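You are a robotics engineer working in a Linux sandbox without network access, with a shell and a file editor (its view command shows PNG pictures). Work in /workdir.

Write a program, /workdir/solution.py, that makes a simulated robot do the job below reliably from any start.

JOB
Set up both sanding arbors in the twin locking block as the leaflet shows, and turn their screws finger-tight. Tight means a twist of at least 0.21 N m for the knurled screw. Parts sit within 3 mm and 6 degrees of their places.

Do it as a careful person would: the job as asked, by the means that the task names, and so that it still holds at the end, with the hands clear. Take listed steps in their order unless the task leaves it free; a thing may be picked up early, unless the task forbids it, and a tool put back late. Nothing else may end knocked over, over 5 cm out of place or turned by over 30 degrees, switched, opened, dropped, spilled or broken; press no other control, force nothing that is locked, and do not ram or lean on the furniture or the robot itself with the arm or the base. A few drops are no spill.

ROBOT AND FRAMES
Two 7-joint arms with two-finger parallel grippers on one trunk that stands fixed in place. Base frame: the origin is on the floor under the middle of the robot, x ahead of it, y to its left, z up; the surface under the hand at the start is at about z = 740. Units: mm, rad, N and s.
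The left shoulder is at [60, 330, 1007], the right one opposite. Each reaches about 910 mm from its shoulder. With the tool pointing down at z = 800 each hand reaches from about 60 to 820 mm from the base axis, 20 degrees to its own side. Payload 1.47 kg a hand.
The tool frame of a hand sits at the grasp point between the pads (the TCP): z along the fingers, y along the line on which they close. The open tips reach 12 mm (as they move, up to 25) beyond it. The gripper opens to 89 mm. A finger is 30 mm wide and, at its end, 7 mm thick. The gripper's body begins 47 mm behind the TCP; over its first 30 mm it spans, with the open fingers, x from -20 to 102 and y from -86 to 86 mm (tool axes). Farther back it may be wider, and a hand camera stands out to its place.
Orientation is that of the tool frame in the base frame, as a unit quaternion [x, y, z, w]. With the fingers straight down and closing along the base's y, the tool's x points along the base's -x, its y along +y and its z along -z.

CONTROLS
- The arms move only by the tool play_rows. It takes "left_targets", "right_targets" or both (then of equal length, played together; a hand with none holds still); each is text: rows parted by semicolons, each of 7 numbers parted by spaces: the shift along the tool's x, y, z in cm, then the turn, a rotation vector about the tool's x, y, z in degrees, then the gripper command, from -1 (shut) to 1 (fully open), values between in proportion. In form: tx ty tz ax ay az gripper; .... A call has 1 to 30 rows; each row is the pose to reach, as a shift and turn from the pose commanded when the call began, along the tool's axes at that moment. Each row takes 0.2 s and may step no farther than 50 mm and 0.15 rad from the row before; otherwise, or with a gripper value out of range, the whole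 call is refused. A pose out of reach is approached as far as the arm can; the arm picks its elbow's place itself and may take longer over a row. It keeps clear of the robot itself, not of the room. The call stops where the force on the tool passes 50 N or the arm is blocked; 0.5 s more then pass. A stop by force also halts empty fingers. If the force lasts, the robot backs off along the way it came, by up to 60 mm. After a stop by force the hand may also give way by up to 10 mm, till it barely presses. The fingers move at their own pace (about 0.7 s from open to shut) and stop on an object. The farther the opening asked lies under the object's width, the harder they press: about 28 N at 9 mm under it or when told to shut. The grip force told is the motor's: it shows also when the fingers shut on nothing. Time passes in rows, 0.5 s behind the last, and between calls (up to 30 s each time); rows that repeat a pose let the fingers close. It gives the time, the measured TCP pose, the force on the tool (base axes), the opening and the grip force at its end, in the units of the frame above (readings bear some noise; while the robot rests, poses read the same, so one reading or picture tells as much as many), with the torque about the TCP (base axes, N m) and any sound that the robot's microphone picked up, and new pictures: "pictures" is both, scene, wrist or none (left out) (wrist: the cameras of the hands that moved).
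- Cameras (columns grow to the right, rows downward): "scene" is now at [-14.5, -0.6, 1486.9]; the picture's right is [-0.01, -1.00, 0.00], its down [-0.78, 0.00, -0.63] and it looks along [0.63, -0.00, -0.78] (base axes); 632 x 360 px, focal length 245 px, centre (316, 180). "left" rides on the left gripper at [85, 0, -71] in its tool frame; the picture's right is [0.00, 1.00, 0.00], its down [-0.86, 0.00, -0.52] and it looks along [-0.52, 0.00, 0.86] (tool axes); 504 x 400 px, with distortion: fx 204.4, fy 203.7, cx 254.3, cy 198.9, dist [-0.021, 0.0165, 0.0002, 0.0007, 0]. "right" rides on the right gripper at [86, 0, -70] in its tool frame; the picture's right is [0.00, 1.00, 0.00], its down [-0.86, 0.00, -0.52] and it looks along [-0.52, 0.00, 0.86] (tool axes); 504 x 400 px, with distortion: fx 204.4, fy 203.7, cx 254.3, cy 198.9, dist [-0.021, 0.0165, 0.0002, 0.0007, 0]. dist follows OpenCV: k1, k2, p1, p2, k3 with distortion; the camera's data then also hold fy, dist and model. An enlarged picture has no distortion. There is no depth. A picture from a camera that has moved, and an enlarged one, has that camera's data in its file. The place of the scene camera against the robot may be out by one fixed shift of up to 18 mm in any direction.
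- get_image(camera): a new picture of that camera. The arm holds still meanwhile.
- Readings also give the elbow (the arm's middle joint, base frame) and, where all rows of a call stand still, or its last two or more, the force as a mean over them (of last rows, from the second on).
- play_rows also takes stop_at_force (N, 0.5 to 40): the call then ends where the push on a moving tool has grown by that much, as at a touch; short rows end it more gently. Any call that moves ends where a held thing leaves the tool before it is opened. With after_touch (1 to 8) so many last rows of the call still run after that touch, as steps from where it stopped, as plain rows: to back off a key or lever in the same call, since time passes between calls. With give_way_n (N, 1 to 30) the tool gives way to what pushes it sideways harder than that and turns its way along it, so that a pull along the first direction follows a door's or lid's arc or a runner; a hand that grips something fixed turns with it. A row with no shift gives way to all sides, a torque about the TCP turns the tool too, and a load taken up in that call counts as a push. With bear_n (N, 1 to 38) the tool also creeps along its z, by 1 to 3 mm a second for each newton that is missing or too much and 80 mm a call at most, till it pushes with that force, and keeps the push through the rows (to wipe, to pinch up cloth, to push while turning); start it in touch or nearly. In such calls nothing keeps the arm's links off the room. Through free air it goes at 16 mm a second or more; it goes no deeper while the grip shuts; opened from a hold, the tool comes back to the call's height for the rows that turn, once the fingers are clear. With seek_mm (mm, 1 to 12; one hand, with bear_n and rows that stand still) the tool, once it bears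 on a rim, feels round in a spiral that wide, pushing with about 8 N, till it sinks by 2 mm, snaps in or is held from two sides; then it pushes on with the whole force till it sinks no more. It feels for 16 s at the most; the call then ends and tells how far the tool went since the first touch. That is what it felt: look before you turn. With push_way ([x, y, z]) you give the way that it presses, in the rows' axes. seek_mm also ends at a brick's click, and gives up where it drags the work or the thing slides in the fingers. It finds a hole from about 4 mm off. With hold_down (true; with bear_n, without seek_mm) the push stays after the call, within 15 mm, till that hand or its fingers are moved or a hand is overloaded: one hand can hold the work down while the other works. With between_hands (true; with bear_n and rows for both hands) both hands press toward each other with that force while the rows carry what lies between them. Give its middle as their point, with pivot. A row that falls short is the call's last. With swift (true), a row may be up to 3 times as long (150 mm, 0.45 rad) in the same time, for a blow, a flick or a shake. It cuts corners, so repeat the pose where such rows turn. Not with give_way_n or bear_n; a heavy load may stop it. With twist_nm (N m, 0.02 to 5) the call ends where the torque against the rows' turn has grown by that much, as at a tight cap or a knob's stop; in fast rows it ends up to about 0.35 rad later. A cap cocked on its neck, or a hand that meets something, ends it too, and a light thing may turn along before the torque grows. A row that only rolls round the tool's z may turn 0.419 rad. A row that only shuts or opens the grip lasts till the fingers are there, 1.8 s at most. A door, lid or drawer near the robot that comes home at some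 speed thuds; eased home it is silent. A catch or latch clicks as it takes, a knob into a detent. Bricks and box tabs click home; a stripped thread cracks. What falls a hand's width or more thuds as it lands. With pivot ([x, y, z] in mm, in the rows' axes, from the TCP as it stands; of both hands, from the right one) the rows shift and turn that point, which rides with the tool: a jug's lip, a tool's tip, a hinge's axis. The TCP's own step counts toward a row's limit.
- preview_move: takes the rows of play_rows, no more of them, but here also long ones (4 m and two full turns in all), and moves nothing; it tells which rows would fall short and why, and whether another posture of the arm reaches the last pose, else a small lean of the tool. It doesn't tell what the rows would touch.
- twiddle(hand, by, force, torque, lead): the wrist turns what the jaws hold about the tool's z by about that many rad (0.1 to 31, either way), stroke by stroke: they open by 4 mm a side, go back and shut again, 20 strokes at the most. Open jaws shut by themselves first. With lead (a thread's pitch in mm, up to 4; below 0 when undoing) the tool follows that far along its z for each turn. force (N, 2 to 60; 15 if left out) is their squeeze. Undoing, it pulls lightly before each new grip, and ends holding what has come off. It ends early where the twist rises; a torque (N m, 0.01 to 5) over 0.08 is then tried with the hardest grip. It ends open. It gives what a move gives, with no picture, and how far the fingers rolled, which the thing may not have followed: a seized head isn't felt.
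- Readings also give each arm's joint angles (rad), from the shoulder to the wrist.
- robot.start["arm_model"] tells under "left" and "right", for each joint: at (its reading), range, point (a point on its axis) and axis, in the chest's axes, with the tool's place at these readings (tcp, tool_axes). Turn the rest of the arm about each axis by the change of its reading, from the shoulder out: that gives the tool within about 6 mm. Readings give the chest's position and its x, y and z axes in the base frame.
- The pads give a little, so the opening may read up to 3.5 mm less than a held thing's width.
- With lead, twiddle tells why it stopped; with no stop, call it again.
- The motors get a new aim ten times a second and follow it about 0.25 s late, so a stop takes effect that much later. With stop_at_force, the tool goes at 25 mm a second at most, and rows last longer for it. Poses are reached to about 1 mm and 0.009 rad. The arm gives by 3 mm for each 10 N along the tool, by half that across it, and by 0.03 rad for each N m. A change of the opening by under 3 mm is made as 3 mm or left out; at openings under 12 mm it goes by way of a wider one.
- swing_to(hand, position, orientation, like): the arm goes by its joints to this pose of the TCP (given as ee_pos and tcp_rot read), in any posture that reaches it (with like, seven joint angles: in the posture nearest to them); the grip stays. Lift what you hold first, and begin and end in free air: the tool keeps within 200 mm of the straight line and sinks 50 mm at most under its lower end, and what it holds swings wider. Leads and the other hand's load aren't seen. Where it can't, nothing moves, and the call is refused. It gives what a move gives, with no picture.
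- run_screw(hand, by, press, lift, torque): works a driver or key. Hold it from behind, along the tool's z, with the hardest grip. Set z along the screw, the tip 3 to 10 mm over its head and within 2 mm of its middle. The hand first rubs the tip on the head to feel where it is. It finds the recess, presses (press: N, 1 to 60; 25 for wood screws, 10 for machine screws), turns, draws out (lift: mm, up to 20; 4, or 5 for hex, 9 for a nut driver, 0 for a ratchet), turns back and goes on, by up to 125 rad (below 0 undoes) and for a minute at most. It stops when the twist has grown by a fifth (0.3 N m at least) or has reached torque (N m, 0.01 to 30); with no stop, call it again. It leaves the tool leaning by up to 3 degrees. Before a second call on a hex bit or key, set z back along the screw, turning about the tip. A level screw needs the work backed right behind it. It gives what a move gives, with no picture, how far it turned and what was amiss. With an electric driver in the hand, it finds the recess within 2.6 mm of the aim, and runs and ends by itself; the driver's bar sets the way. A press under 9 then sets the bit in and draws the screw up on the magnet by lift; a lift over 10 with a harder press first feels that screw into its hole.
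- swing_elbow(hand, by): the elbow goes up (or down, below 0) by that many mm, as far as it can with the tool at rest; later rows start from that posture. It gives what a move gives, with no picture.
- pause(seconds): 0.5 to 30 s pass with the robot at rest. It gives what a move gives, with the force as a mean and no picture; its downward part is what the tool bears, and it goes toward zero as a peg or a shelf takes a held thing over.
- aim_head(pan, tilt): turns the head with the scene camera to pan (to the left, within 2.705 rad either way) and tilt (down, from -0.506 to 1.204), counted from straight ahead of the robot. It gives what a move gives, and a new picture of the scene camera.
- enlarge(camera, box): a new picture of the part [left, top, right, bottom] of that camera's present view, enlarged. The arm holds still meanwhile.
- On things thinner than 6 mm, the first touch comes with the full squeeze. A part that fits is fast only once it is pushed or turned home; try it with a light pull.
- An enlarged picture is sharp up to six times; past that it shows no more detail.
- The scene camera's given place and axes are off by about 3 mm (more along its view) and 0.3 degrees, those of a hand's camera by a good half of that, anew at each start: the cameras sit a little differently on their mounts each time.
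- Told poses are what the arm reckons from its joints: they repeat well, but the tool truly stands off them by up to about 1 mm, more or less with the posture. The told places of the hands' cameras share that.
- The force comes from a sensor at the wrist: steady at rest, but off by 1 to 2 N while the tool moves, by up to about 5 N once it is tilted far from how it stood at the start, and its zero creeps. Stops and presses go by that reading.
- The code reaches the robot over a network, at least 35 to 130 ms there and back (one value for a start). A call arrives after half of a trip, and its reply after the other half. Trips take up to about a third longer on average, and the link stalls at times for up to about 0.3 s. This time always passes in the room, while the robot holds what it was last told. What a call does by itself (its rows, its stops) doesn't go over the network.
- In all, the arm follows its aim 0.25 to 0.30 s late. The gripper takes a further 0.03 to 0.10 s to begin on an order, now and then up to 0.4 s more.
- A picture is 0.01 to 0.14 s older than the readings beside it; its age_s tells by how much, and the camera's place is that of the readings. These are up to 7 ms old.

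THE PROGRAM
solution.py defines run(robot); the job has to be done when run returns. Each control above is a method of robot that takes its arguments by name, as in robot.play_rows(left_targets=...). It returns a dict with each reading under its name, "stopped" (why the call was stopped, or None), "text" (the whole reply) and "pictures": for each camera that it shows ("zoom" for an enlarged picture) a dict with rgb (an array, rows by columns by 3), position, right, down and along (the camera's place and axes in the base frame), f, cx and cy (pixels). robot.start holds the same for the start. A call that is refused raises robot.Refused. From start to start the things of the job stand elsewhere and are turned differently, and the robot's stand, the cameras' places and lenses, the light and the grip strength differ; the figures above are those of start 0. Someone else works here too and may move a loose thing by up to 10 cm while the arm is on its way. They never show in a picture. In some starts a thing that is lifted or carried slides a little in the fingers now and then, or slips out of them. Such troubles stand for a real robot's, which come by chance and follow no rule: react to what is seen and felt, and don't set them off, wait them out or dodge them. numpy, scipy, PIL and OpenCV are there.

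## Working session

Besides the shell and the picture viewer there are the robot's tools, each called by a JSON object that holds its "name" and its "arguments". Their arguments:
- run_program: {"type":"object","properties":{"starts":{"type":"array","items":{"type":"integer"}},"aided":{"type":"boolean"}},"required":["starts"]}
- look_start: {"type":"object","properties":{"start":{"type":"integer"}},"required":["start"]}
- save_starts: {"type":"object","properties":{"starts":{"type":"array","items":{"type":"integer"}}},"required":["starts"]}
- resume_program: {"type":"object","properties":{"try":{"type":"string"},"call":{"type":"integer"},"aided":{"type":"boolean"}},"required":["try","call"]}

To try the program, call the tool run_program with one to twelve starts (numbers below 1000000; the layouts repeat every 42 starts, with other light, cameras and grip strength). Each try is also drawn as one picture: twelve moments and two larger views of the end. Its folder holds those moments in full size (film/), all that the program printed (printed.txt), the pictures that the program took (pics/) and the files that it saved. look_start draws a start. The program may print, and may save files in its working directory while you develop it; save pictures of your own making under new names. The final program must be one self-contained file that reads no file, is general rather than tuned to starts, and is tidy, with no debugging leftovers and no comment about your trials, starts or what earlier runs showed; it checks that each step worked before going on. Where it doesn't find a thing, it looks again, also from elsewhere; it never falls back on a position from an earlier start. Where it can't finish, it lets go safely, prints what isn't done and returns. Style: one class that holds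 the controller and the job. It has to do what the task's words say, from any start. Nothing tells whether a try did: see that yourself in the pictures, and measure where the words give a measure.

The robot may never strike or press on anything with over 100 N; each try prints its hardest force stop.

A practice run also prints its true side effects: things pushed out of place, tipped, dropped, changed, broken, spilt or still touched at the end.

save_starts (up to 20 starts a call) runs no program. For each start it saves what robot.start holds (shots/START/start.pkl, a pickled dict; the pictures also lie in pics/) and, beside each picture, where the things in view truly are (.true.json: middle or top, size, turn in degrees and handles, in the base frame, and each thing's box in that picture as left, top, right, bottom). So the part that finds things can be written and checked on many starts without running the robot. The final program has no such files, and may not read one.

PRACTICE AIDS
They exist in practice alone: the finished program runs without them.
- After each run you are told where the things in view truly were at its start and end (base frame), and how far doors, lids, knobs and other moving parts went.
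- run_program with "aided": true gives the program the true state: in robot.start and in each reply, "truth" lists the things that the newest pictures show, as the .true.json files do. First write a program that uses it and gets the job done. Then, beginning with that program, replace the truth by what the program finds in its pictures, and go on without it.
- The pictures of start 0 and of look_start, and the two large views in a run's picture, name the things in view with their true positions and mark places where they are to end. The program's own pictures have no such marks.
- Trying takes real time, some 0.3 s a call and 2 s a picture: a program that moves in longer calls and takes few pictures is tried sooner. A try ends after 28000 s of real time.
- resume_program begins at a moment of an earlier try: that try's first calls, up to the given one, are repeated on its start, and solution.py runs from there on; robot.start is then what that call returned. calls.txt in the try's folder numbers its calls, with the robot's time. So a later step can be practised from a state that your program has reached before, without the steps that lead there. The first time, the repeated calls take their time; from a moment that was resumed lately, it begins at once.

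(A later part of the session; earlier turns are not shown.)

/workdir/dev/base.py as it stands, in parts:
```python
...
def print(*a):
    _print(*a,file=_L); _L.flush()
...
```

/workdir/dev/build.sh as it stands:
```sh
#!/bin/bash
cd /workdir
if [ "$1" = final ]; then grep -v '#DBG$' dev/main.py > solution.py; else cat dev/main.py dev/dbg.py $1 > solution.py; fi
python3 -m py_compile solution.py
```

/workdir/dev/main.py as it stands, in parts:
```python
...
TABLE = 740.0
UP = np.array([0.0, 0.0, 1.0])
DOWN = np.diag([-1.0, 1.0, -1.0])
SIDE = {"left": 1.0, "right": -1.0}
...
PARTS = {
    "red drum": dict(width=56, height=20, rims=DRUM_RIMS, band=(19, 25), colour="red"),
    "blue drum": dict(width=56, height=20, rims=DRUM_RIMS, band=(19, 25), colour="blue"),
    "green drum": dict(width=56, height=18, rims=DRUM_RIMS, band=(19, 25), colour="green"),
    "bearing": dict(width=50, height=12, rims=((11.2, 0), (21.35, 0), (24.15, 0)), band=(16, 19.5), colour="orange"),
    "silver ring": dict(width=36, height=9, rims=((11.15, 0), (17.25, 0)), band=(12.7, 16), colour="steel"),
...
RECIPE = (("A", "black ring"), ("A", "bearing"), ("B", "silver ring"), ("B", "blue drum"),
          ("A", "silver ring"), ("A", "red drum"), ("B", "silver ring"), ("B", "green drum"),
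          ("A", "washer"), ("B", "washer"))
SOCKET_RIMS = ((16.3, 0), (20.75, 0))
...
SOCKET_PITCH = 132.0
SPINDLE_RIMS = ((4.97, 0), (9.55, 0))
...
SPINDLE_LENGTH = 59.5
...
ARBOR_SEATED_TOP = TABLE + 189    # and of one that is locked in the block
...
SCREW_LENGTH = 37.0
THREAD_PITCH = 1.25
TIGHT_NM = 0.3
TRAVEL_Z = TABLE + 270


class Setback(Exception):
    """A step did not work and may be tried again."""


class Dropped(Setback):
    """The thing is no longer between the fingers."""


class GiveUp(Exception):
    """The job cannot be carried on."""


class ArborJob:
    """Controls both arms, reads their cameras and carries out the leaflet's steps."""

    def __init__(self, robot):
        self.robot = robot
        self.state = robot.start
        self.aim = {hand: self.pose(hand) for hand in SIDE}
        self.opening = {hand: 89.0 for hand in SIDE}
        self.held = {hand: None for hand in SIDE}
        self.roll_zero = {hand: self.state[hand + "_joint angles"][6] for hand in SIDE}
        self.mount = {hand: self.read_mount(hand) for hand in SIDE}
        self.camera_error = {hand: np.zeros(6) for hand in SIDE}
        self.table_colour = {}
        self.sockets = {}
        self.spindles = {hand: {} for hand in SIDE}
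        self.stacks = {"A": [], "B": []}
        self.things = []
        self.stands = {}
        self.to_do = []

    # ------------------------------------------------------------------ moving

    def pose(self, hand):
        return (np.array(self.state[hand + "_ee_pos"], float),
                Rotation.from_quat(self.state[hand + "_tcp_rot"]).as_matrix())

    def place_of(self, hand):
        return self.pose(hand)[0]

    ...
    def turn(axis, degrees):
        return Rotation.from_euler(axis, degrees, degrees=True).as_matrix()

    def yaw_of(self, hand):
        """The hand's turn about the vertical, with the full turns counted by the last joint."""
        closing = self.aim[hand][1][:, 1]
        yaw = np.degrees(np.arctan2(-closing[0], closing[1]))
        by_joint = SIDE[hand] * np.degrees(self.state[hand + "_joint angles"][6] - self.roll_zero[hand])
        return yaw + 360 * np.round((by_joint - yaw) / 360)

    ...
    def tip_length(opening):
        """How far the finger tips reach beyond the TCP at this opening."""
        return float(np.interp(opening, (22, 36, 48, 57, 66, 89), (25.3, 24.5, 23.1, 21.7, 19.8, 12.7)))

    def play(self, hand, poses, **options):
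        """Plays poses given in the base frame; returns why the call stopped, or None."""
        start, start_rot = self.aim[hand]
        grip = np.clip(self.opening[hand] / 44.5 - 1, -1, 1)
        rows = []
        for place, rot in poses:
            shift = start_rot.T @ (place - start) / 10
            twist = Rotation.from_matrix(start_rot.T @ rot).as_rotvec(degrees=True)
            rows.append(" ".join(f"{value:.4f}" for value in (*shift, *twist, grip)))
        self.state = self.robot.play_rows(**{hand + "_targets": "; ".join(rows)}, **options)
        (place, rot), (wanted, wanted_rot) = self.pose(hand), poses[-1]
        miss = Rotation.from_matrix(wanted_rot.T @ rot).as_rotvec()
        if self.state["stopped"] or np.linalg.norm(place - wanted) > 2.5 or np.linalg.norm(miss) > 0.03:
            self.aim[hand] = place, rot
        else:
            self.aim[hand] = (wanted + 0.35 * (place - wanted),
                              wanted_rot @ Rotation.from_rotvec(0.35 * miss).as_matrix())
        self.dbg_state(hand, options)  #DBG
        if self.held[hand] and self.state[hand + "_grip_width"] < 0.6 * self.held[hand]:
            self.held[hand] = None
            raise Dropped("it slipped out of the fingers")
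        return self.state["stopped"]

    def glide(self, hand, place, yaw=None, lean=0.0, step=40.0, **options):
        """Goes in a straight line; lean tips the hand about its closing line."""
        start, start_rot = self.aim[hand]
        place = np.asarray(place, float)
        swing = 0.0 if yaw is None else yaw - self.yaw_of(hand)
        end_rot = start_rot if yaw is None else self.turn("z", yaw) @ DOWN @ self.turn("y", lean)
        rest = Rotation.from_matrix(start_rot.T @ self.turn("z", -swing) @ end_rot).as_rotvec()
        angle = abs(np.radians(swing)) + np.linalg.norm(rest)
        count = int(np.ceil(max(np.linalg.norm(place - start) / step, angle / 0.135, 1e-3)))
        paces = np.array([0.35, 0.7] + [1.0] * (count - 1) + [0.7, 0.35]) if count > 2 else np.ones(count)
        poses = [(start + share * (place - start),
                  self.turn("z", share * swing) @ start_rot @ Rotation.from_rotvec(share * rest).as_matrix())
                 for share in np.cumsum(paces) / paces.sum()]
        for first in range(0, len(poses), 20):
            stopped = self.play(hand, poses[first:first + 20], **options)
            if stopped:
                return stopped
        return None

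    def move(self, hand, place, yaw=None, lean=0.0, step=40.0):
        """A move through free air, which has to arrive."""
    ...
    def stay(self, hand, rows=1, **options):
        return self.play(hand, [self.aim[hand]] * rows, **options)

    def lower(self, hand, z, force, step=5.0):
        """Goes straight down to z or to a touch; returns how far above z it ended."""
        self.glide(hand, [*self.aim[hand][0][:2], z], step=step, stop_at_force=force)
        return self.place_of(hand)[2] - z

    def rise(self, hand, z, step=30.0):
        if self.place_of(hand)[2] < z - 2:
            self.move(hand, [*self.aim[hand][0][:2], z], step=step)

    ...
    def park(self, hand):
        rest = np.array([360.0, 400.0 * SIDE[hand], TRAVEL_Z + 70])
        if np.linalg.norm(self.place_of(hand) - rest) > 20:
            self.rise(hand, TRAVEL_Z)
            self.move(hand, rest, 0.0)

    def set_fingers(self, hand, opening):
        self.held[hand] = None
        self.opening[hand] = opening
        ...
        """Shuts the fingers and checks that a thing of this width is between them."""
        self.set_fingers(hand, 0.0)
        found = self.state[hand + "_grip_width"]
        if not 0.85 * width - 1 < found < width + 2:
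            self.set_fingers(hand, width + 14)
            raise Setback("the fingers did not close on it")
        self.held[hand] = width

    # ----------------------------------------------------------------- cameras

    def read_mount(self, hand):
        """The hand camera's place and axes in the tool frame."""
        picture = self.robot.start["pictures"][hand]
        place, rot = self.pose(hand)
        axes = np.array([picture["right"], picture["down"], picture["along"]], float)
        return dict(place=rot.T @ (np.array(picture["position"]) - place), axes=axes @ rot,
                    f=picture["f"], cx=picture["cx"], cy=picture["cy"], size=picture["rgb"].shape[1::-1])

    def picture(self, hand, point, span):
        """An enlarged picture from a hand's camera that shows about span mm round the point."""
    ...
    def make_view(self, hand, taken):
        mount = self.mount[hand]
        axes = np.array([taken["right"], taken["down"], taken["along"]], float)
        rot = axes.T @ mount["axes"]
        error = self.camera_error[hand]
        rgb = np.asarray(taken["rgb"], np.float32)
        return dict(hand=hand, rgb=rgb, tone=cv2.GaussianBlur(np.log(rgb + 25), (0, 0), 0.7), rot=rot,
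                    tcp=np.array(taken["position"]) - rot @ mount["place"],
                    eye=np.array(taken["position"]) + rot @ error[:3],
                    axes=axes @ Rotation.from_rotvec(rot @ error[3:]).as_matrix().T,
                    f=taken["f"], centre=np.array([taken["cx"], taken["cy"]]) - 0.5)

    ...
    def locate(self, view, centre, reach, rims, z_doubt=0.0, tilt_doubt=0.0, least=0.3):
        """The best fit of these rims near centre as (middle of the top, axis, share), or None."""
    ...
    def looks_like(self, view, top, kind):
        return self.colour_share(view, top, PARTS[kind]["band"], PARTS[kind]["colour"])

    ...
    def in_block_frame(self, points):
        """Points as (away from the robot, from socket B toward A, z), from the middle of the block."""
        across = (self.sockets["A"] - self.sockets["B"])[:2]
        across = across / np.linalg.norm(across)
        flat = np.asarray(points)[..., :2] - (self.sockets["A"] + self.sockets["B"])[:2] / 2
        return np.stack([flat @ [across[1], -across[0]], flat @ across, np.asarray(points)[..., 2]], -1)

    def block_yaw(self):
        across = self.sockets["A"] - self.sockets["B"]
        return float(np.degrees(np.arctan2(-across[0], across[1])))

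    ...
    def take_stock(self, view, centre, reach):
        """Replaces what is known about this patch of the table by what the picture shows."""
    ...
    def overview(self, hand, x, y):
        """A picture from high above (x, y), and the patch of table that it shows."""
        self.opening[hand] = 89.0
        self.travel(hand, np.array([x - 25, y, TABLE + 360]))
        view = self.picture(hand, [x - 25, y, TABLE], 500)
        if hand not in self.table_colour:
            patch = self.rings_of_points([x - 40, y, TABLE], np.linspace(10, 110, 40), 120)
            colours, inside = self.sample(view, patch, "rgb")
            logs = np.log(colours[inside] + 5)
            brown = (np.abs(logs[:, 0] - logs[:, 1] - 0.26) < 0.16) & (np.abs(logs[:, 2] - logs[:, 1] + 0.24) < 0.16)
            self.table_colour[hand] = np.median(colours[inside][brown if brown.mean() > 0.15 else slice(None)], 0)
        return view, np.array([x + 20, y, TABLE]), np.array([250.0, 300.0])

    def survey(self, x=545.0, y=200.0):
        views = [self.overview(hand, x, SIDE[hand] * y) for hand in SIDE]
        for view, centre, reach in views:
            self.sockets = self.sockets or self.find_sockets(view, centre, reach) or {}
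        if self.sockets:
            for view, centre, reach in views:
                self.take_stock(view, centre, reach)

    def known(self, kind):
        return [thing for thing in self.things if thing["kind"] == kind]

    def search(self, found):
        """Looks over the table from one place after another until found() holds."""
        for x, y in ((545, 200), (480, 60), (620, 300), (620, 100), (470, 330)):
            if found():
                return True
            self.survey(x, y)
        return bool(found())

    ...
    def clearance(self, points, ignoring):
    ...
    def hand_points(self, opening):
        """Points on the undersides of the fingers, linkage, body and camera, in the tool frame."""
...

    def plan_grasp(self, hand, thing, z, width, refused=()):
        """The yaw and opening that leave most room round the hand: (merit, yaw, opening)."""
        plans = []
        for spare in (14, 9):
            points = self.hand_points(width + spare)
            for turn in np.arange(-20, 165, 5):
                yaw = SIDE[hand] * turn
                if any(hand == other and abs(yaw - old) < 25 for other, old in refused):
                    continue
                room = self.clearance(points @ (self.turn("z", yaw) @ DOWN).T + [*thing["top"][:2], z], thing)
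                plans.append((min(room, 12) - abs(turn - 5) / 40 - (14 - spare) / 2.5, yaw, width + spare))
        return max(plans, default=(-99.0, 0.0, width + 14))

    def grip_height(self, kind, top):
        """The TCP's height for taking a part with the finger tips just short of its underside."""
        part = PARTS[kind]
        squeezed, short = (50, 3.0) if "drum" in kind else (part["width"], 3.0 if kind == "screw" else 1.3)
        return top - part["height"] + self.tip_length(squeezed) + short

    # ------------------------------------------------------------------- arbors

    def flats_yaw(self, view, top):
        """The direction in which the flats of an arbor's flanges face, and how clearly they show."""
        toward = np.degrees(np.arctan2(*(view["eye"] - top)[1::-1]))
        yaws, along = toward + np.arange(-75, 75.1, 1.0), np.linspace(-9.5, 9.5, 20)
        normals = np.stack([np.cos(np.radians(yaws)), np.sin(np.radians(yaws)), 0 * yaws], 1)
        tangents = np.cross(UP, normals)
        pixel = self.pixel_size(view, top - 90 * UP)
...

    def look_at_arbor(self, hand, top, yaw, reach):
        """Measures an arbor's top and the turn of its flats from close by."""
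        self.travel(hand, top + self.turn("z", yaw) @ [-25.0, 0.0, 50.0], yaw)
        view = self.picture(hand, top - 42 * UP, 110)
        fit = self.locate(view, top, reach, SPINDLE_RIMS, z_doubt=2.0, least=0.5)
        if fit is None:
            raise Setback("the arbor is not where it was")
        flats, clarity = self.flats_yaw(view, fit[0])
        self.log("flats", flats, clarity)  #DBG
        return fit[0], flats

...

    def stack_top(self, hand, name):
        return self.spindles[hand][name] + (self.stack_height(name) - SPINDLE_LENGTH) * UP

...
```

View /tmp/m.png

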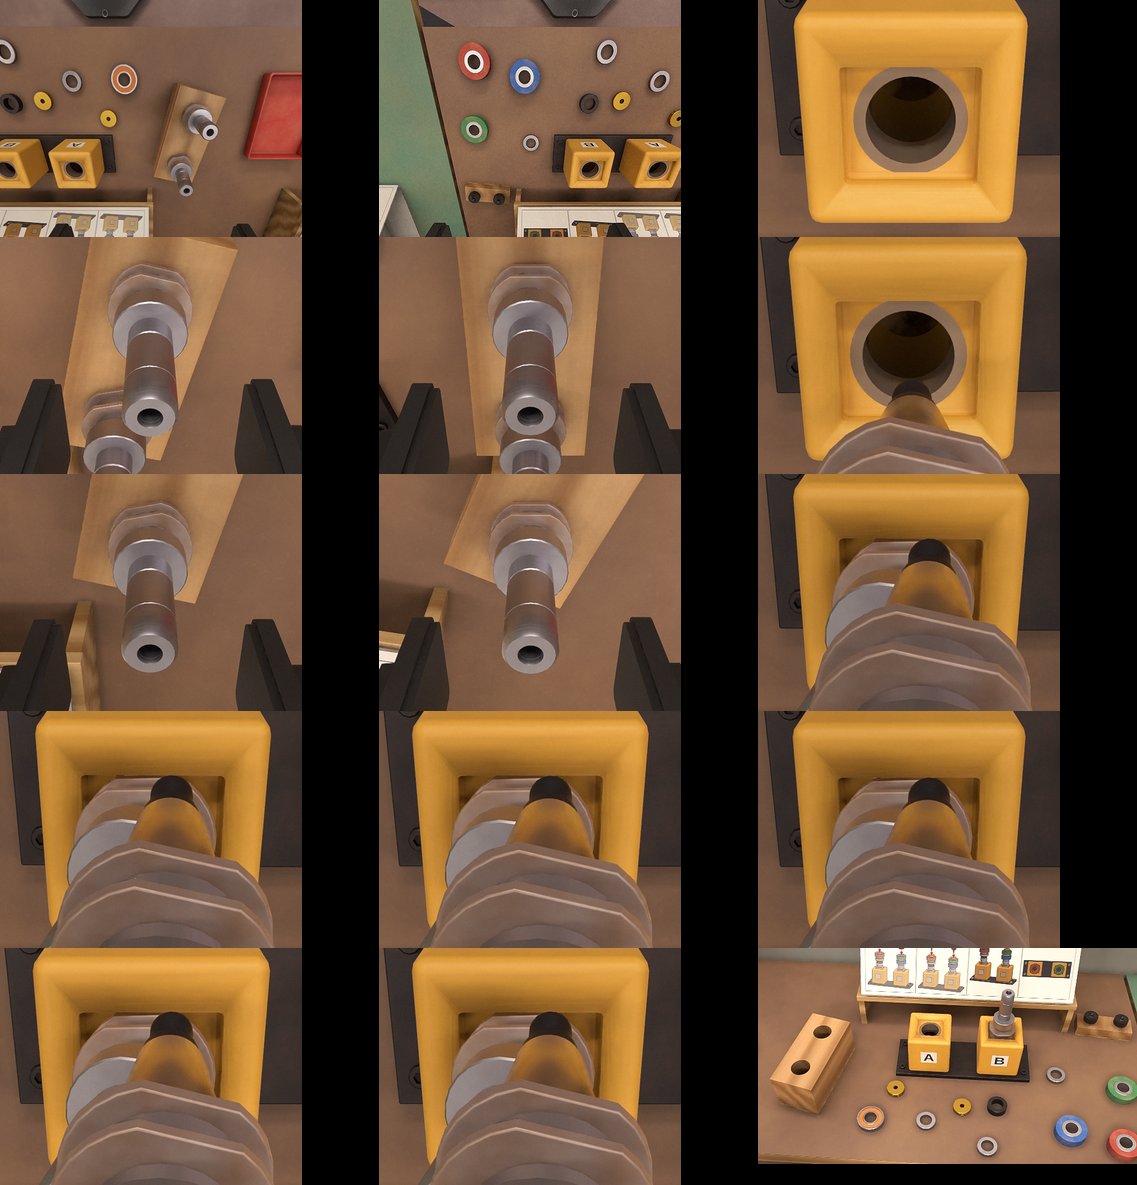

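```bash
cd /workdir && cp dev/main.py dev/main_v1.py && python3 - <<'E'
s=open('dev/main.py').read()
def sub(a,b,new):
    global s
    i=s.index(a); j=s.index(b,i) if b else len(s)
    s=s[:i]+new+s[j:]

sub('TRAVEL_Z = TABLE + 270','    def __init__','''TRAVEL_Z = TABLE + 270

# The arm: shoulder to wrist when stretched, and the wrist's place behind and beside the TCP.
ARM_SPAN, WRIST_BEHIND, WRIST_BESIDE = 651.0, 247.0, 76.0


class Setback(Exception):
    """A step did not work and may be tried again."""


class Missing(Setback):
    """A thing is not where it was."""


class GiveUp(Exception):
    """The job cannot be carried on."""


class ArborJob:
    """Controls both arms, reads their cameras and carries out the leaflet's steps."""

''')
sub('        self.mount = {hand','    # ------------------------------------------------------------------ moving','''        self.shoulder = {hand: np.add(self.state["chest position"], self.state["arm_model"][hand]["point"][0])
                         for hand in SIDE}
        self.mount = {hand: self.read_mount(hand) for hand in SIDE}
        self.camera_error = {}
        self.table_colour = {}
        self.sockets = {}
        self.spindles = {hand: {} for hand in SIDE}
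        self.stacks = {"A": [], "B": []}
        self.things = []
        self.stands = {}
        self.to_do = []
        self.failed_grasps = []

''')
s=s.replace('''        error = self.camera_error[hand]
''','''        error = self.camera_error.get(hand, np.zeros(6))
''')
sub('    def yaw_of','    def yaw_of','''    def attitude(self, yaw, lean=0.0):
        """The tool pointing down, turned by yaw, and tipped about its closing line so that the camera rises."""
        return self.turn("z", yaw) @ DOWN @ self.turn("y", lean)

    def wrist_yaw(self, hand, place, roll=20.0):
        """The yaw at this place with the last joint rolled so far from its stop."""
        return float(np.degrees(np.arctan2(*(place - self.shoulder[hand])[1::-1]))) + SIDE[hand] * roll

    def spare_reach(self, hand, place, rot):
        """How far the arm is from being stretched in this pose."""
        out = place - self.shoulder[hand]
        beside = out - (out @ rot[:, 2]) * rot[:, 2]
        wrist = out - WRIST_BEHIND * rot[:, 2] - WRIST_BESIDE * beside / np.linalg.norm(beside)
        return ARM_SPAN - float(np.linalg.norm(wrist))

    def ceiling(self, hand, place, rot, z):
        """The highest pose over this place, up to z, that the arm reaches."""
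        while z > place[2] and self.spare_reach(hand, np.array([*place[:2], z]), rot) < 8:
            z -= 3
        return np.array([*place[:2], max(z, place[2])])

    def drawn_in(self, hand, place):
        """The place, or the nearest one toward the shoulder that the upright hand reaches."""
        place = np.array(place, float)
        while self.spare_reach(hand, place, DOWN) < 12:
            place[:2] += 0.01 * (self.shoulder[hand] - place)[:2]
        return place

    def stance(self, hand, place):
        """The yaw and the least lean with which the hand reaches this place."""
        if self.spare_reach(hand, place, DOWN) > 12:
            return self.wrist_yaw(hand, place), 0.0
        yaw = self.wrist_yaw(hand, place, 180)
        leans = [lean for lean in (10.0, 15.0, 20.0, 25.0) if self.spare_reach(hand, place, self.attitude(yaw, lean)) > 20]
        return yaw, min(leans, default=30.0)

''')
s=s.replace('''        if self.held[hand] and self.state[hand + "_grip_width"] < 0.6 * self.held[hand]:
            self.held[hand] = None
            raise Dropped("it slipped out of the fingers")''','''        if self.held[hand] and self.state[hand + "_grip_width"] < 0.6 * self.held[hand]["width"]:
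            self.held[hand] = None
            raise Missing("it slipped out of the fingers")''')
s=s.replace('''"""Goes in a straight line; lean tips the hand about its closing line."""''','''"""Goes in a straight line; without a yaw the hand keeps its attitude."""''')
s=s.replace('''self.turn("z", yaw) @ DOWN @ self.turn("y", lean)
        rest''','''self.attitude(yaw, lean)
        rest''')
sub('    def rise(','    # ----------------------------------------------------------------- cameras','''    def press(self, hand, force, **options):
        """Bears straight down, however the hand leans."""
        self.stay(hand, 3, bear_n=force, push_way=(self.aim[hand][1].T @ -UP).round(4).tolist(), **options)

    def rise(self, hand, z, step=30.0):
        goal = self.ceiling(hand, *self.aim[hand], z)
        if self.place_of(hand)[2] < goal[2] - 2:
            self.move(hand, goal, step=step)

    def travel(self, hand, place, yaw=None, lean=0.0, over=TRAVEL_Z):
        """Goes up, across and down; the other hand leaves the bench first."""
        other = "left" if hand == "right" else "right"
        yaw = self.wrist_yaw(hand, place) if yaw is None else yaw
        if SIDE[hand] * (place[1] - self.place_of(other)[1]) < 360 or SIDE[hand] * place[1] < 150:
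            self.park(other)
        if np.linalg.norm(self.place_of(hand)[:2] - place[:2]) > 45 or abs(self.yaw_of(hand) - yaw) > 10:
            self.rise(hand, over)
            above = self.ceiling(hand, place, self.attitude(yaw, lean), over)
            if above[2] > place[2] + 2:
                self.move(hand, above, yaw, lean)
        self.move(hand, place, yaw, lean)

    def park(self, hand):
        rest = np.array([360.0, 400.0 * SIDE[hand], TRAVEL_Z + 70])
        if np.linalg.norm(self.place_of(hand) - rest) > 20:
            self.rise(hand, TRAVEL_Z)
            self.move(hand, rest, self.wrist_yaw(hand, rest))

    def set_fingers(self, hand, opening):
        self.held[hand] = None
        self.opening[hand] = opening
        self.stay(hand, 2)

    def grasp(self, hand, width, yaw, lean):
        """Shuts the fingers and checks that a thing of this width is between them."""
        opening = self.opening[hand]
        self.set_fingers(hand, 0.0)
        if not 0.85 * width - 1 < self.state[hand + "_grip_width"] < width + 2:
            self.set_fingers(hand, opening)
            raise Missing("the fingers did not close on it")
        self.held[hand] = dict(width=width, place=self.place_of(hand), yaw=yaw, lean=lean, opening=opening)

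    def put_back(self, hand):
        """Sets what the hand holds down where it was taken from."""
        origin = self.held[hand]
        try:
            self.rise(hand, TRAVEL_Z, step=10)
            above = self.ceiling(hand, origin["place"], self.attitude(origin["yaw"], origin["lean"]), TRAVEL_Z)
            self.travel(hand, above, origin["yaw"], origin["lean"])
            if self.lower(hand, origin["place"][2] - 3, 9) > 8:
                self.press(hand, 6, seek_mm=5)
        except Setback:
            self.lower(hand, TABLE + 27, 9)
        self.set_fingers(hand, origin["opening"])

''')
s=s.replace('''        self.opening[hand] = 89.0
        self.travel(hand, np.array([x - 25, y, TABLE + 360]))
        view = self.picture(hand, [x - 25, y, TABLE], 500)''','''        self.rise(hand, TRAVEL_Z)
        self.opening[hand] = 89.0
        place = self.drawn_in(hand, [x - 25, y, TABLE + 360])
        self.travel(hand, place)
        view = self.picture(hand, [*place[:2], TABLE], 500)''')

sub('    def plan_grasp','    # ------------------------------------------------------------------- arbors','''    def grip_place(self, kind, top, rot):
        """The TCP for taking a part with the finger tips just short of its underside."""
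        part = PARTS[kind]
        squeezed, short = (50, 3.0) if "drum" in kind else (part["width"], 3.0 if kind == "screw" else 1.3)
        tip = self.tip_length(squeezed)
        lowest = -tip * rot[2, 2] + 15 * abs(rot[2, 0])
        return np.array([*(top - (tip - 8) * rot[:, 2])[:2], top[2] - part["height"] + lowest + short])

    def plan_grasp(self, hand, thing, lean):
        """The yaw and opening that leave most room round the hand: (merit, yaw, opening)."""
        plans = []
        for spare in (14, 9):
            opening = PARTS[thing["kind"]]["width"] + spare
            points = self.hand_points(opening)
            for roll in np.arange(10, 200, 5):
                yaw = self.wrist_yaw(hand, thing["top"], roll)
                rot = self.attitude(yaw, lean)
                place = self.grip_place(thing["kind"], thing["top"], rot)
                merit = min(self.clearance(points @ rot.T + place, thing), 12) - abs(roll - 20) / 40 - (14 - spare) / 2.5
                merit += min(self.spare_reach(hand, place + 160 * UP, rot) - 8, 0)
                merit -= 15 * sum(hand == other and abs(yaw - old) < 25 and np.linalg.norm(top - thing["top"]) < 10
                                  for other, old, top in self.failed_grasps)
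                plans.append((merit, yaw, opening))
        return max(plans)

''')

sub('    def look_at_arbor',None,'''    def look_at_arbor(self, hand, top, reach):
        """Measures an arbor's top and the turn of its flats from close by."""
        self.opening[hand] = 60.0
        sights = []
        for roll in (15, 50):
            yaw = self.wrist_yaw(hand, top, roll)
            place = self.drawn_in(hand, top + self.turn("z", yaw) @ [-25.0, 0.0, 50.0])
            self.travel(hand, place, yaw, over=place[2])
            view = self.picture(hand, top - 42 * UP, 115)
            fit = self.locate(view, top, reach, SPINDLE_RIMS, z_doubt=4.0, least=0.5)
            if fit is None:
                raise Missing("the arbor is not where it was")
            sights.append((*self.flats_yaw(view, fit[0]), fit[0]))
            self.log("flats", sights[-1])  #DBG
            if sights[-1][1] > 3:
                break
        flats, _, top = max(sights, key=lambda sight: sight[1])
        return top, flats

    def plan_carry(self, hand, top, goal, twist):
        """The yaw for gripping an arbor, and the lean, with which the hand reaches the goal once turned by twist."""
        plans = []
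        for lean in (0.0, 12.0, 18.0, 24.0, 30.0):
            for roll in np.arange(15, 290, 5):
                yaw = self.wrist_yaw(hand, top, roll)
                if 15 <= SIDE[hand] * (yaw + twist - self.wrist_yaw(hand, goal, 0)) <= 290:
                    spare = min(self.spare_reach(hand, np.array([*top[:2], goal[2]]), self.attitude(yaw, lean)),
                                self.spare_reach(hand, goal, self.attitude(yaw + twist, lean)))
                    plans.append((min(spare, 25) - lean / 3 - roll / 100, yaw, lean))
        return max(plans)[1:]

    def seat_arbor(self, name):
        if not self.search(lambda: self.known("arbor")):
            raise GiveUp("no arbor is to be seen")
        socket = self.sockets[name]
        arbor = min(self.known("arbor"), key=lambda thing: np.linalg.norm(thing["top"] - socket))
        hand = "left" if self.in_block_frame(arbor["top"])[1] > -SOCKET_PITCH else "right"
        if hand not in self.camera_error:
            self.calibrate(hand, arbor["top"])
            self.measure_sockets(hand)
            socket = self.sockets[name]
        self.rise(hand, TRAVEL_Z)
        top, flats = self.look_at_arbor(hand, arbor["top"], 12)
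        twist = (self.block_yaw() - flats + 90) % 180 - 90
        yaw, lean = self.plan_carry(hand, top, np.array([*socket[:2], TRAVEL_Z]), twist)
        self.log("carry", yaw, lean, twist)  #DBG
        self.opening[hand] = 50.0
        self.travel(hand, top + 45 * UP, yaw, lean, over=top[2] + 45)
        if self.lower(hand, top[2] - 26, 8) > 3:
            raise Missing("the fingers met something on the way down")
        self.grasp(hand, 22, yaw, lean)
        self.things = [thing for thing in self.things if thing is not arbor]
        self.rise(hand, TRAVEL_Z, step=15)
        self.travel(hand, np.array([*socket[:2], TRAVEL_Z]), yaw + twist, lean)
        self.insert_arbor(hand, socket, yaw + twist, lean)
        self.set_fingers(hand, 50.0)
        self.rise(hand, ARBOR_SEATED_TOP + 50)
        top, flats = self.look_at_arbor(hand, np.array([*socket[:2], ARBOR_SEATED_TOP]), 6)
        self.log("arbor seated", top, flats)  #DBG
        if top[2] > ARBOR_SEATED_TOP + 4:
            self.things.append(dict(kind="arbor", top=top, score=1.0))
            raise Setback("the arbor has not gone down into its pocket")

    def insert_arbor(self, hand, socket, yaw, lean):
        """Lowers the held arbor into the socket, and turns it to and fro until its flats drop into the pocket."""
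        self.stay(hand)
        offset = 26 * UP
        view = self.picture(hand, self.place_of(hand) + offset, 50)
        fit = self.locate(view, view["tcp"] + offset, 8, SPINDLE_RIMS, z_doubt=6.0, tilt_doubt=2.0)
        if fit:
            offset = fit[0] - view["tcp"]
        self.log("arbor in hand", offset, fit and fit[1])  #DBG
        self.move(hand, [*(socket - offset)[:2], TRAVEL_Z - 6], yaw, lean)
        seated = ARBOR_SEATED_TOP - offset[2]
        left = self.lower(hand, seated - 4, 12) - 4
        self.log("arbor left", left)  #DBG
        for twist in (0, 6, -6, 14, -14, 25, -25):
            if left < 2.0:
                break
            self.glide(hand, self.aim[hand][0] + 2 * UP, yaw + twist, lean, twist_nm=0.4)
            self.press(hand, 9, give_way_n=3)
            left = self.place_of(hand)[2] - seated
            self.log("arbor twist", twist, left)  #DBG
        if left > 25:
            raise Setback("the arbor does not go into its socket")

    # ---------------------------------------------------------------- measuring

    def calibrate(self, hand, top):
        """Finds how the hand's camera truly sits by looking at one spindle from several sides."""
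        self.rise(hand, TRAVEL_Z)
        self.opening[hand] = 60.0
        sights = []
        for roll, height in ((20, 90), (20, 38), (75, 38), (130, 38), (130, 90)):
            self.travel(hand, self.drawn_in(hand, top + height * UP), self.wrist_yaw(hand, top, roll), over=top[2] + 36)
            self.stay(hand)
            view = self.picture(hand, top, 45)
            fit = self.locate(view, top, 9, SPINDLE_RIMS, z_doubt=2.5, least=0.5)
            if fit:
                sights.append((view, fit[0] - view["eye"]))

        def residuals(values):
            misses = []
            for view, ray in sights:
                ray = Rotation.from_rotvec(view["rot"] @ values[3:6]).apply(ray)
                miss = top + values[6:] - view["eye"] - view["rot"] @ values[:3] - ray
                range_miss = miss @ ray / (ray @ ray) * ray
                misses.extend((miss - range_miss) / 0.15 + range_miss / 1.0)
            return np.r_[misses, values[:3] / 2.0, values[3:6] / 0.004, values[8] / 0.5]

        result = least_squares(residuals, np.zeros(9), loss="soft_l1", x_scale=[1] * 3 + [0.01] * 3 + [1] * 3)
        self.log("calib", hand, result.x[:3], np.degrees(result.x[3:6]), top + result.x[6:], result.fun.round(1))  #DBG
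        if len(sights) < 4 or np.abs(result.fun).max() > 10:
            raise Missing("the arbor is not where it was")
        self.camera_error[hand] = result.x[:6]

    def measure_sockets(self, hand):
        for name, socket in list(self.sockets.items()):
            self.travel(hand, self.drawn_in(hand, socket + 130 * UP))
            fit = self.locate(self.picture(hand, socket, 70), socket, 8, SOCKET_RIMS)
            if fit:
                self.sockets[name] = fit[0]

    def stack_top(self, hand, name):
        height = sum(PARTS[kind]["height"] for kind in self.stacks[name])
        return self.spindles[hand][name] + (height - SPINDLE_LENGTH) * UP

    def look_down_on(self, hand, name):
        """Brings the open hand over an arbor, in the stance in which it brings parts there."""
        top = np.array([*self.sockets[name][:2], ARBOR_SEATED_TOP])
        self.travel(hand, top + 52 * UP, *self.stance(hand, top + 52 * UP))
        self.stay(hand)
        return top

    def measure_spindle(self, hand, name):
        """Notes where this hand sees the spindle's top, or the hole of the washer on it."""
        capped = "washer" in self.stacks[name]
        self.rise(hand, TRAVEL_Z)
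        self.opening[hand] = 66.0
        top = self.look_down_on(hand, name)
        lift = (self.stack_top_height(name) - top[2]) * UP if capped else np.zeros(3)
        view = self.picture(hand, top + lift, 48)
        fit = self.locate(view, top + lift, 6, PARTS["washer"]["rims"] if capped else SPINDLE_RIMS, least=0.45)
        if fit is None:
            raise Setback(f"the top of arbor {name} is not to be seen")
        self.spindles[hand][name] = fit[0] - lift
        self.log("spindle", hand, name, fit[0])  #DBG

    # -------------------------------------------------------------- loose parts

    def choose(self, name, kind):
        """The hand, and the part of this kind, with which the grasp is easiest."""
        if not self.search(lambda: self.known(kind)):
            raise GiveUp(f"no {kind} is to be seen")
        choices = []
        for hand in SIDE:
            lean = self.stance(hand, np.array([*self.sockets[name][:2], ARBOR_SEATED_TOP + 52]))[1]
            for thing in self.known(kind):
                own_side = SIDE[hand] * self.in_block_frame(thing["top"])[1]
                merit = self.plan_grasp(hand, thing, lean)[0] - lean + min(own_side / 30, 1) + min(own_side + 90, 0) / 5
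                choices.append((merit, hand, thing))
        return max(choices, key=lambda choice: choice[0])[1:]

    def take_part(self, hand, thing, lean):
        """Picks a part up; returns the middle of its top in the tool frame."""
        kind, last = thing["kind"], thing["top"]
        part = PARTS[kind]
        self.rise(hand, TRAVEL_Z)
        self.opening[hand] = 89.0
        self.travel(hand, self.drawn_in(hand, [*last[:2], TRAVEL_Z]))
        self.take_stock(self.picture(hand, last, 290), last, np.array([140.0, 160.0]))
        thing = min(self.known(kind), key=lambda other: np.linalg.norm(other["top"] - last), default=None)
        if thing is None or np.linalg.norm(thing["top"] - last) > 25:
            raise Setback(f"the {kind} is no longer there")
        merit, yaw, self.opening[hand] = self.plan_grasp(hand, thing, lean)
        self.log("plan", kind, hand, merit, yaw, lean, self.opening[hand])  #DBG
        rot = self.attitude(yaw, lean)
        grip = self.grip_place(kind, thing["top"], rot)
        self.move(hand, self.ceiling(hand, grip, rot, TRAVEL_Z - 20), yaw, lean)
        self.move(hand, grip + 100 * UP, yaw, lean)
        if self.lower(hand, grip[2] + 48, 8, step=8) > 3:
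            self.failed_grasps.append((hand, yaw, thing["top"]))
            raise Missing("the hand met something on the way down")
        view = self.picture(hand, thing["top"], part["width"] + 25)
        fit = self.locate(view, thing["top"], 9, part["rims"], least=0.2)
        if fit is None or self.looks_like(view, fit[0], kind) < 0.7:
            raise Missing(f"the {kind} is no longer there")
        grip = self.grip_place(kind, fit[0], rot)
        self.move(hand, grip + 40 * UP, yaw, lean)
        if self.lower(hand, grip[2], 6) > 2:
            self.failed_grasps.append((hand, yaw, thing["top"]))
            raise Missing("the fingers met something on the way down")
        self.grasp(hand, part["width"], yaw, lean)
        self.things = [other for other in self.things if other is not thing]
        place, rot = self.pose(hand)
        return rot.T @ (fit[0] - place) * [1, 0, 1]

    def view_held(self, hand, kind, expected):
        """The middle of a held part's top in the tool frame, and how far the part has tipped in the fingers."""
        part = PARTS[kind]
        self.stay(hand)
        place, rot = self.pose(hand)
        view = self.picture(hand, place + rot @ expected - part["height"] / 3 * UP, part["width"] + 22)
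        fit = self.locate(view, view["tcp"] + view["rot"] @ expected, 6, part["rims"], 2.0, 3.0, least=0.2)
        if fit is None:
            self.log("NOT SEEN IN HAND")  #DBG
            raise Setback(f"the {kind} sits badly in the fingers")
        top = view["rot"].T @ (fit[0] - view["tcp"])
        tipped = float(np.degrees(np.arcsin(np.cross(UP, fit[1]) @ view["rot"][:, 1])))
        self.log("held", kind, "expected", expected, "seen", top, "tilt", tipped, round(fit[2], 2))  #DBG
        return top, tipped

    def bring(self, name, kind):
        """Fetches a part and holds it near the arbor's top; returns the hand and the part's top in its frame."""
        hand, thing = self.choose(name, kind)
        top = np.array([*self.sockets[name][:2], ARBOR_SEATED_TOP])
        if hand not in self.camera_error:
            own = "A" if hand == "left" else "B"
            self.calibrate(hand, np.array([*self.sockets[own][:2], ARBOR_SEATED_TOP]))
        if name not in self.spindles[hand] or kind == "screw":
            self.measure_spindle(hand, name)
        yaw, lean = self.stance(hand, top + 52 * UP)
        held = self.take_part(hand, thing, lean)
        self.rise(hand, TRAVEL_Z - 15, step=25)
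        self.travel(hand, top + (64 if kind == "screw" else 52) * UP, yaw, lean, over=TRAVEL_Z - 15)
        return hand, held

    def line_up(self, hand, name, kind, held, mouth, length):
        """Brings the held part's lower end just over the mouth; returns the TCP's height over that end."""
        yaw, lean = self.stance(hand, np.array([*self.sockets[name][:2], ARBOR_SEATED_TOP + 52]))
        top, tipped = self.view_held(hand, kind, held)
        lean -= tipped if abs(tipped) > 1.5 else 0.0
        end = self.attitude(yaw, lean) @ top - length * UP
        self.move(hand, mouth - end + 6 * UP, yaw, lean, step=20)
        return -end[2]

    def put_on(self, name, kind):
        part = PARTS[kind]
        hand, held = self.bring(name, kind)
        above = self.line_up(hand, name, kind, held, self.spindles[hand][name], part["height"])
        seat = self.stack_top_height(name) - (WASHER_CUP if False else 0)
        left = self.lower(hand, seat + above - 2.5, 7) - 2.5
        self.log("left", left)  #DBG
        for _ in range(2):
            if left > 1.5:
                self.press(hand, 8, seek_mm=3)
                left = self.place_of(hand)[2] - seat - above
                self.log("left after seek", left)  #DBG
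        self.set_fingers(hand, part["width"] + 12)
        self.rise(hand, ARBOR_SEATED_TOP + 52, step=20)
        top = np.array([*self.spindles[hand][name][:2], seat + part["height"]])
        view = self.picture(hand, top, part["width"] + 25)
        fit = self.locate(view, top, 4, part["rims"], z_doubt=2.0, least=0.2)
        self.log("placed", kind, fit and fit[0] - top, self.looks_like(view, top, kind))  #DBG
        self.stacks[name].append(kind)

    # ------------------------------------------------------------------- screws

    def start_screw(self, name):
        hand, held = self.bring(name, "screw")
        washer = np.array([*self.spindles[hand][name][:2], self.stack_top_height(name)])
        above = self.line_up(hand, name, "screw", held, washer, SCREW_LENGTH)
        depth = 16 - self.lower(hand, washer[2] + above - 16, 5, step=3)
        self.log("screw depth", depth)  #DBG
        if depth < 10:
            self.press(hand, 6, seek_mm=3)
            depth = washer[2] + above - self.place_of(hand)[2]
            self.log("screw depth after seek", depth)  #DBG
        if depth < 8:
            raise Setback("the screw does not go into its hole")
        self.set_fingers(hand, 42.0)
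        self.rise(hand, washer[2] + 70, step=15)

    def tighten(self, name):
        hand = "left" if name == "A" else "right"
        part = PARTS["screw"]
        washer = np.array([*self.sockets[name][:2], self.stack_top_height(name)])
        top = washer + 25 * UP
        yaw = self.wrist_yaw(hand, top, 100)
        tight = False
        for _ in range(8):
            self.rise(hand, top[2] + 45, step=15)
            self.opening[hand] = 44.0
            self.travel(hand, self.drawn_in(hand, top + 45 * UP), yaw, over=top[2] + 45)
            self.stay(hand)
            fit = self.locate(self.picture(hand, top, 55), top, 4, part["rims"], z_doubt=4.0, least=0.2)
            if fit is None:
                raise Missing("the screw is not to be seen")
            top = fit[0]
            self.log("screw top", top - washer)  #DBG
            if tight:
                return
            grip = self.grip_place("screw", top, DOWN)
            self.move(hand, grip + 25 * UP, yaw)
            self.lower(hand, grip[2], 6)
            self.state = self.robot.twiddle(hand=hand, by=31, force=15, torque=TIGHT_NM, lead=THREAD_PITCH)
            self.aim[hand] = self.pose(hand)
            self.opening[hand] = self.state[hand + "_grip_width"]
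            self.dbg_state(hand, self.state.get("fingers rolled"))  #DBG
            self.log("TWIDDLE", self.state.get("fingers rolled"), self.state.get("strokes"), self.state["stopped"])  #DBG
            tight = "twist" in (self.state["stopped"] or "")
        raise Setback("the screw does not get tight")

    # ------------------------------------------------------------------ the job

    def attempt(self, name, kind):
        steps = {"arbor": self.seat_arbor, "screw": self.start_screw, "tightening": self.tighten}
        for _ in range(8):
            try:
                self.log("=== STEP", name, kind)  #DBG
                return steps[kind](name) if kind in steps else self.put_on(name, kind)
            except Setback as setback:
                reason = setback
                self.log("SETBACK", repr(setback))  #DBG
                self.dbg_scene()  #DBG
                carrying = [hand for hand in SIDE if self.held[hand]]
                for hand in carrying:
                    self.put_back(hand)
                if carrying or isinstance(setback, Missing):
                    self.survey()
        raise GiveUp(f"{kind} for {name}: {reason}")

    def run(self):
        self.to_do = [("B", "arbor"), ("A", "arbor"), *RECIPE,
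                      ("A", "screw"), ("A", "tightening"), ("B", "screw"), ("B", "tightening")]
        try:
            if not self.search(lambda: self.sockets):
                raise GiveUp("the locking block is not to be seen")
            while self.to_do:
                self.attempt(*self.to_do[0])
                self.to_do.pop(0)
        except (GiveUp, Setback, self.robot.Refused) as trouble:
            print(f"Stopped: {trouble}. Not done: " + ", ".join(f"{kind} on {name}" for name, kind in self.to_do))
        for hand in SIDE:
            self.park(hand)
        self.dbg_scene()  #DBG


def run(robot):
    ArborJob(robot).run()
''')
sub('    def stack_top(self','    def look_down_on','''    def stack_top_height(self, name):
        return ARBOR_SEATED_TOP - SPINDLE_LENGTH + sum(PARTS[kind]["height"] for kind in self.stacks[name])

''')
s=s.replace(" - (WASHER_CUP if False else 0)","")
open('dev/main.py','w').write(s)
E
dev/build.sh
```

```text
(no output)
```

{"name": "run_program", "arguments": {"starts": [4,18]}}

```text
start 4: the program ran to its end; ended at 715 s after 342 calls; force stops 0; side effects: ar red drum was dropped, not set down; ar blue drum was dropped, not set down; ar green drum was dropped, not set down; picture: runs/010_start4/film.png
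truly, at the start (base frame, mm): long arbor middle [499.0, 245.0, 835.0], turned -78.0 degrees; black distance ring middle [491.0, -82.0, 747.0], turned 108.0 degrees; guide bearing middle [437.0, 145.0, 746.0], turned 87.0 degrees; silver distance ring middle [496.0, -158.0, 744.0], turned 68.0 degrees; red sanding drum middle [438.0, -320.0, 750.0], turned 59.0 degrees; cup washer middle [512.0, 106.0, 745.0], turned 57.0 degrees; long arbor middle [587.0, 263.0, 835.0], turned -53.0 degrees; silver distance ring middle [437.0, 37.0, 744.0], turned 62.0 degrees; blue sanding drum middle [424.0, -178.0, 750.0], turned 101.0 degrees; silver distance ring middle [418.0, -33.0, 744.0], turned 110.0 degrees; green polishing drum middle [571.0, -324.0, 749.0], turned 80.0 degrees; cup washer middle [498.0, -12.0, 745.0], turned 99.0 degrees; knurled screw middle [593.0, -189.0, 764.0], turned 90.0 degrees; knurled screw middle [593.0, -249.0, 764.0], turned 90.0 degrees; screw stand middle [593.0, -219.0, 753.0], turned -90.0 degrees; arbor stand middle [543.0, 254.0, 780.0], turned -78.0 degrees
truly, at the end (base frame, mm): long arbor middle [598.0, -82.0, 843.0], turned -86.0 degrees; black distance ring middle [598.0, 49.0, 877.0], turned 115.0 degrees; guide bearing middle [598.0, 49.0, 891.0], turned 68.0 degrees; silver distance ring middle [598.0, -82.0, 874.0], turned 78.0 degrees; red sanding drum middle [514.0, 88.0, 758.0], turned 108.0 degrees; cup washer middle [512.0, 106.0, 745.0], turned 57.0 degrees; long arbor middle [598.0, 49.0, 843.0], turned -87.0 degrees; silver distance ring middle [598.0, 49.0, 901.0], turned 69.0 degrees; blue sanding drum middle [457.0, -21.0, 767.0], turned -66.0 degrees; silver distance ring middle [598.0, -82.0, 883.0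], turned 106.0 degrees; green polishing drum middle [428.0, -108.0, 749.0], turned 75.0 degrees; cup washer middle [598.0, 49.0, 929.0], turned 104.0 degrees; knurled screw middle [593.0, -189.0, 764.0], turned 90.0 degrees; knurled screw middle [593.0, -249.0, 764.0], turned 90.0 degrees; brown mailer left inner wall middle [348.0, -524.0, 741.0], turned to 0.0 degrees (shut 90.0, open 0.0); left sprung finger middle [537.0, 620.0, 849.0], turned to -0.0 degrees (shut 0.0, open 16.0)
truly, parts that move: brown mailer left inner wall turns from 90 (shut) to 0 (open) degrees: 0 at the start, 0 to 0 on the way, 0 at the end; brown mailer left wall top turns from 90 (shut) to 0 (open) degrees: 0 at the start, 0 to 0 on the way, 0 at the end; left sprung finger turns from 0 (shut) to 16 (open) degrees: -0 at the start, -0 to -0 on the way, -0 at the end; brown mailer left lid wing turns from 90 (shut) to 0 (open) degrees: 0 at the start, 0 to 0 on the way, 0 at the end
Stopped: no washer is to be seen. Not done: washer on B, screw on A, tightening on A, screw on B, tightening on B

start 18: the program ran to its end; ended at 79 s after 49 calls; force stops 0; side effects: none; picture: runs/010_start18/film.png
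truly, at the start (base frame, mm): long arbor middle [498.0, 213.0, 835.0], turned -81.0 degrees; black distance ring middle [569.0, -138.0, 747.0], turned 88.0 degrees; guide bearing middle [495.0, 86.0, 746.0], turned 112.0 degrees; silver distance ring middle [499.0, -167.0, 744.0], turned 103.0 degrees; red sanding drum middle [524.0, -389.0, 750.0], turned 90.0 degrees; cup washer middle [605.0, 106.0, 745.0], turned 89.0 degrees; long arbor middle [587.0, 228.0, 835.0], turned -56.0 degrees; silver distance ring middle [467.0, -10.0, 744.0], turned 117.0 degrees; blue sanding drum middle [482.0, -245.0, 750.0], turned 103.0 degrees; silver distance ring middle [558.0, 5.0, 744.0], turned 76.0 degrees; green polishing drum middle [588.0, -263.0, 749.0], turned 99.0 degrees; cup washer middle [553.0, -67.0, 745.0], turned 124.0 degrees; knurled screw middle [711.0, -278.0, 764.0], turned 94.0 degrees; knurled screw middle [715.0, -338.0, 764.0], turned 94.0 degrees; arbor stand middle [542.0, 221.0, 780.0], turned -81.0 degrees; scrap tray middle [568.0, 423.0, 755.0], turned -90.0 degrees
truly, at the end (base frame, mm): long arbor middle [498.0, 213.0, 835.0], turned -81.0 degrees; black distance ring middle [569.0, -138.0, 747.0], turned 88.0 degrees; guide bearing middle [495.0, 86.0, 746.0], turned 112.0 degrees; silver distance ring middle [499.0, -167.0, 744.0], turned 103.0 degrees; red sanding drum middle [524.0, -389.0, 750.0], turned 90.0 degrees; cup washer middle [605.0, 106.0, 745.0], turned 89.0 degrees; long arbor middle [648.0, -133.0, 843.0], turned -90.0 degrees; silver distance ring middle [467.0, -10.0, 744.0], turned 117.0 degrees; blue sanding drum middle [482.0, -245.0, 750.0], turned 103.0 degrees; silver distance ring middle [558.0, 5.0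, 744.0], turned 76.0 degrees; green polishing drum middle [588.0, -263.0, 749.0], turned 99.0 degrees; cup washer middle [553.0, -67.0, 745.0], turned 124.0 degrees; knurled screw middle [711.0, -278.0, 764.0], turned 94.0 degrees; knurled screw middle [715.0, -338.0, 764.0], turned 94.0 degrees; left sprung finger middle [587.0, 570.0, 849.0], turned to -0.0 degrees (shut 0.0, open 16.0); brown mailer left inner wall middle [398.0, -574.0, 741.0], turned to 0.0 degrees (shut 90.0, open 0.0)
truly, parts that move: left sprung finger turns from 0 (shut) to 16 (open) degrees: -0 at the start, -0 to -0 on the way, -0 at the end; brown mailer left inner wall turns from 90 (shut) to 0 (open) degrees: 0 at the start, 0 to 0 on the way, 0 at the end
Stopped: row 1 steps farther than a row can; nothing moved. Not done: arbor on B, arbor on A, black ring on A, bearing on A, silver ring on B, blue drum on B, silver ring on A, red drum on A, silver ring on B, green drum on B, washer on A, washer on B, screw on A, tightening on A, screw on B, tightening on B
```

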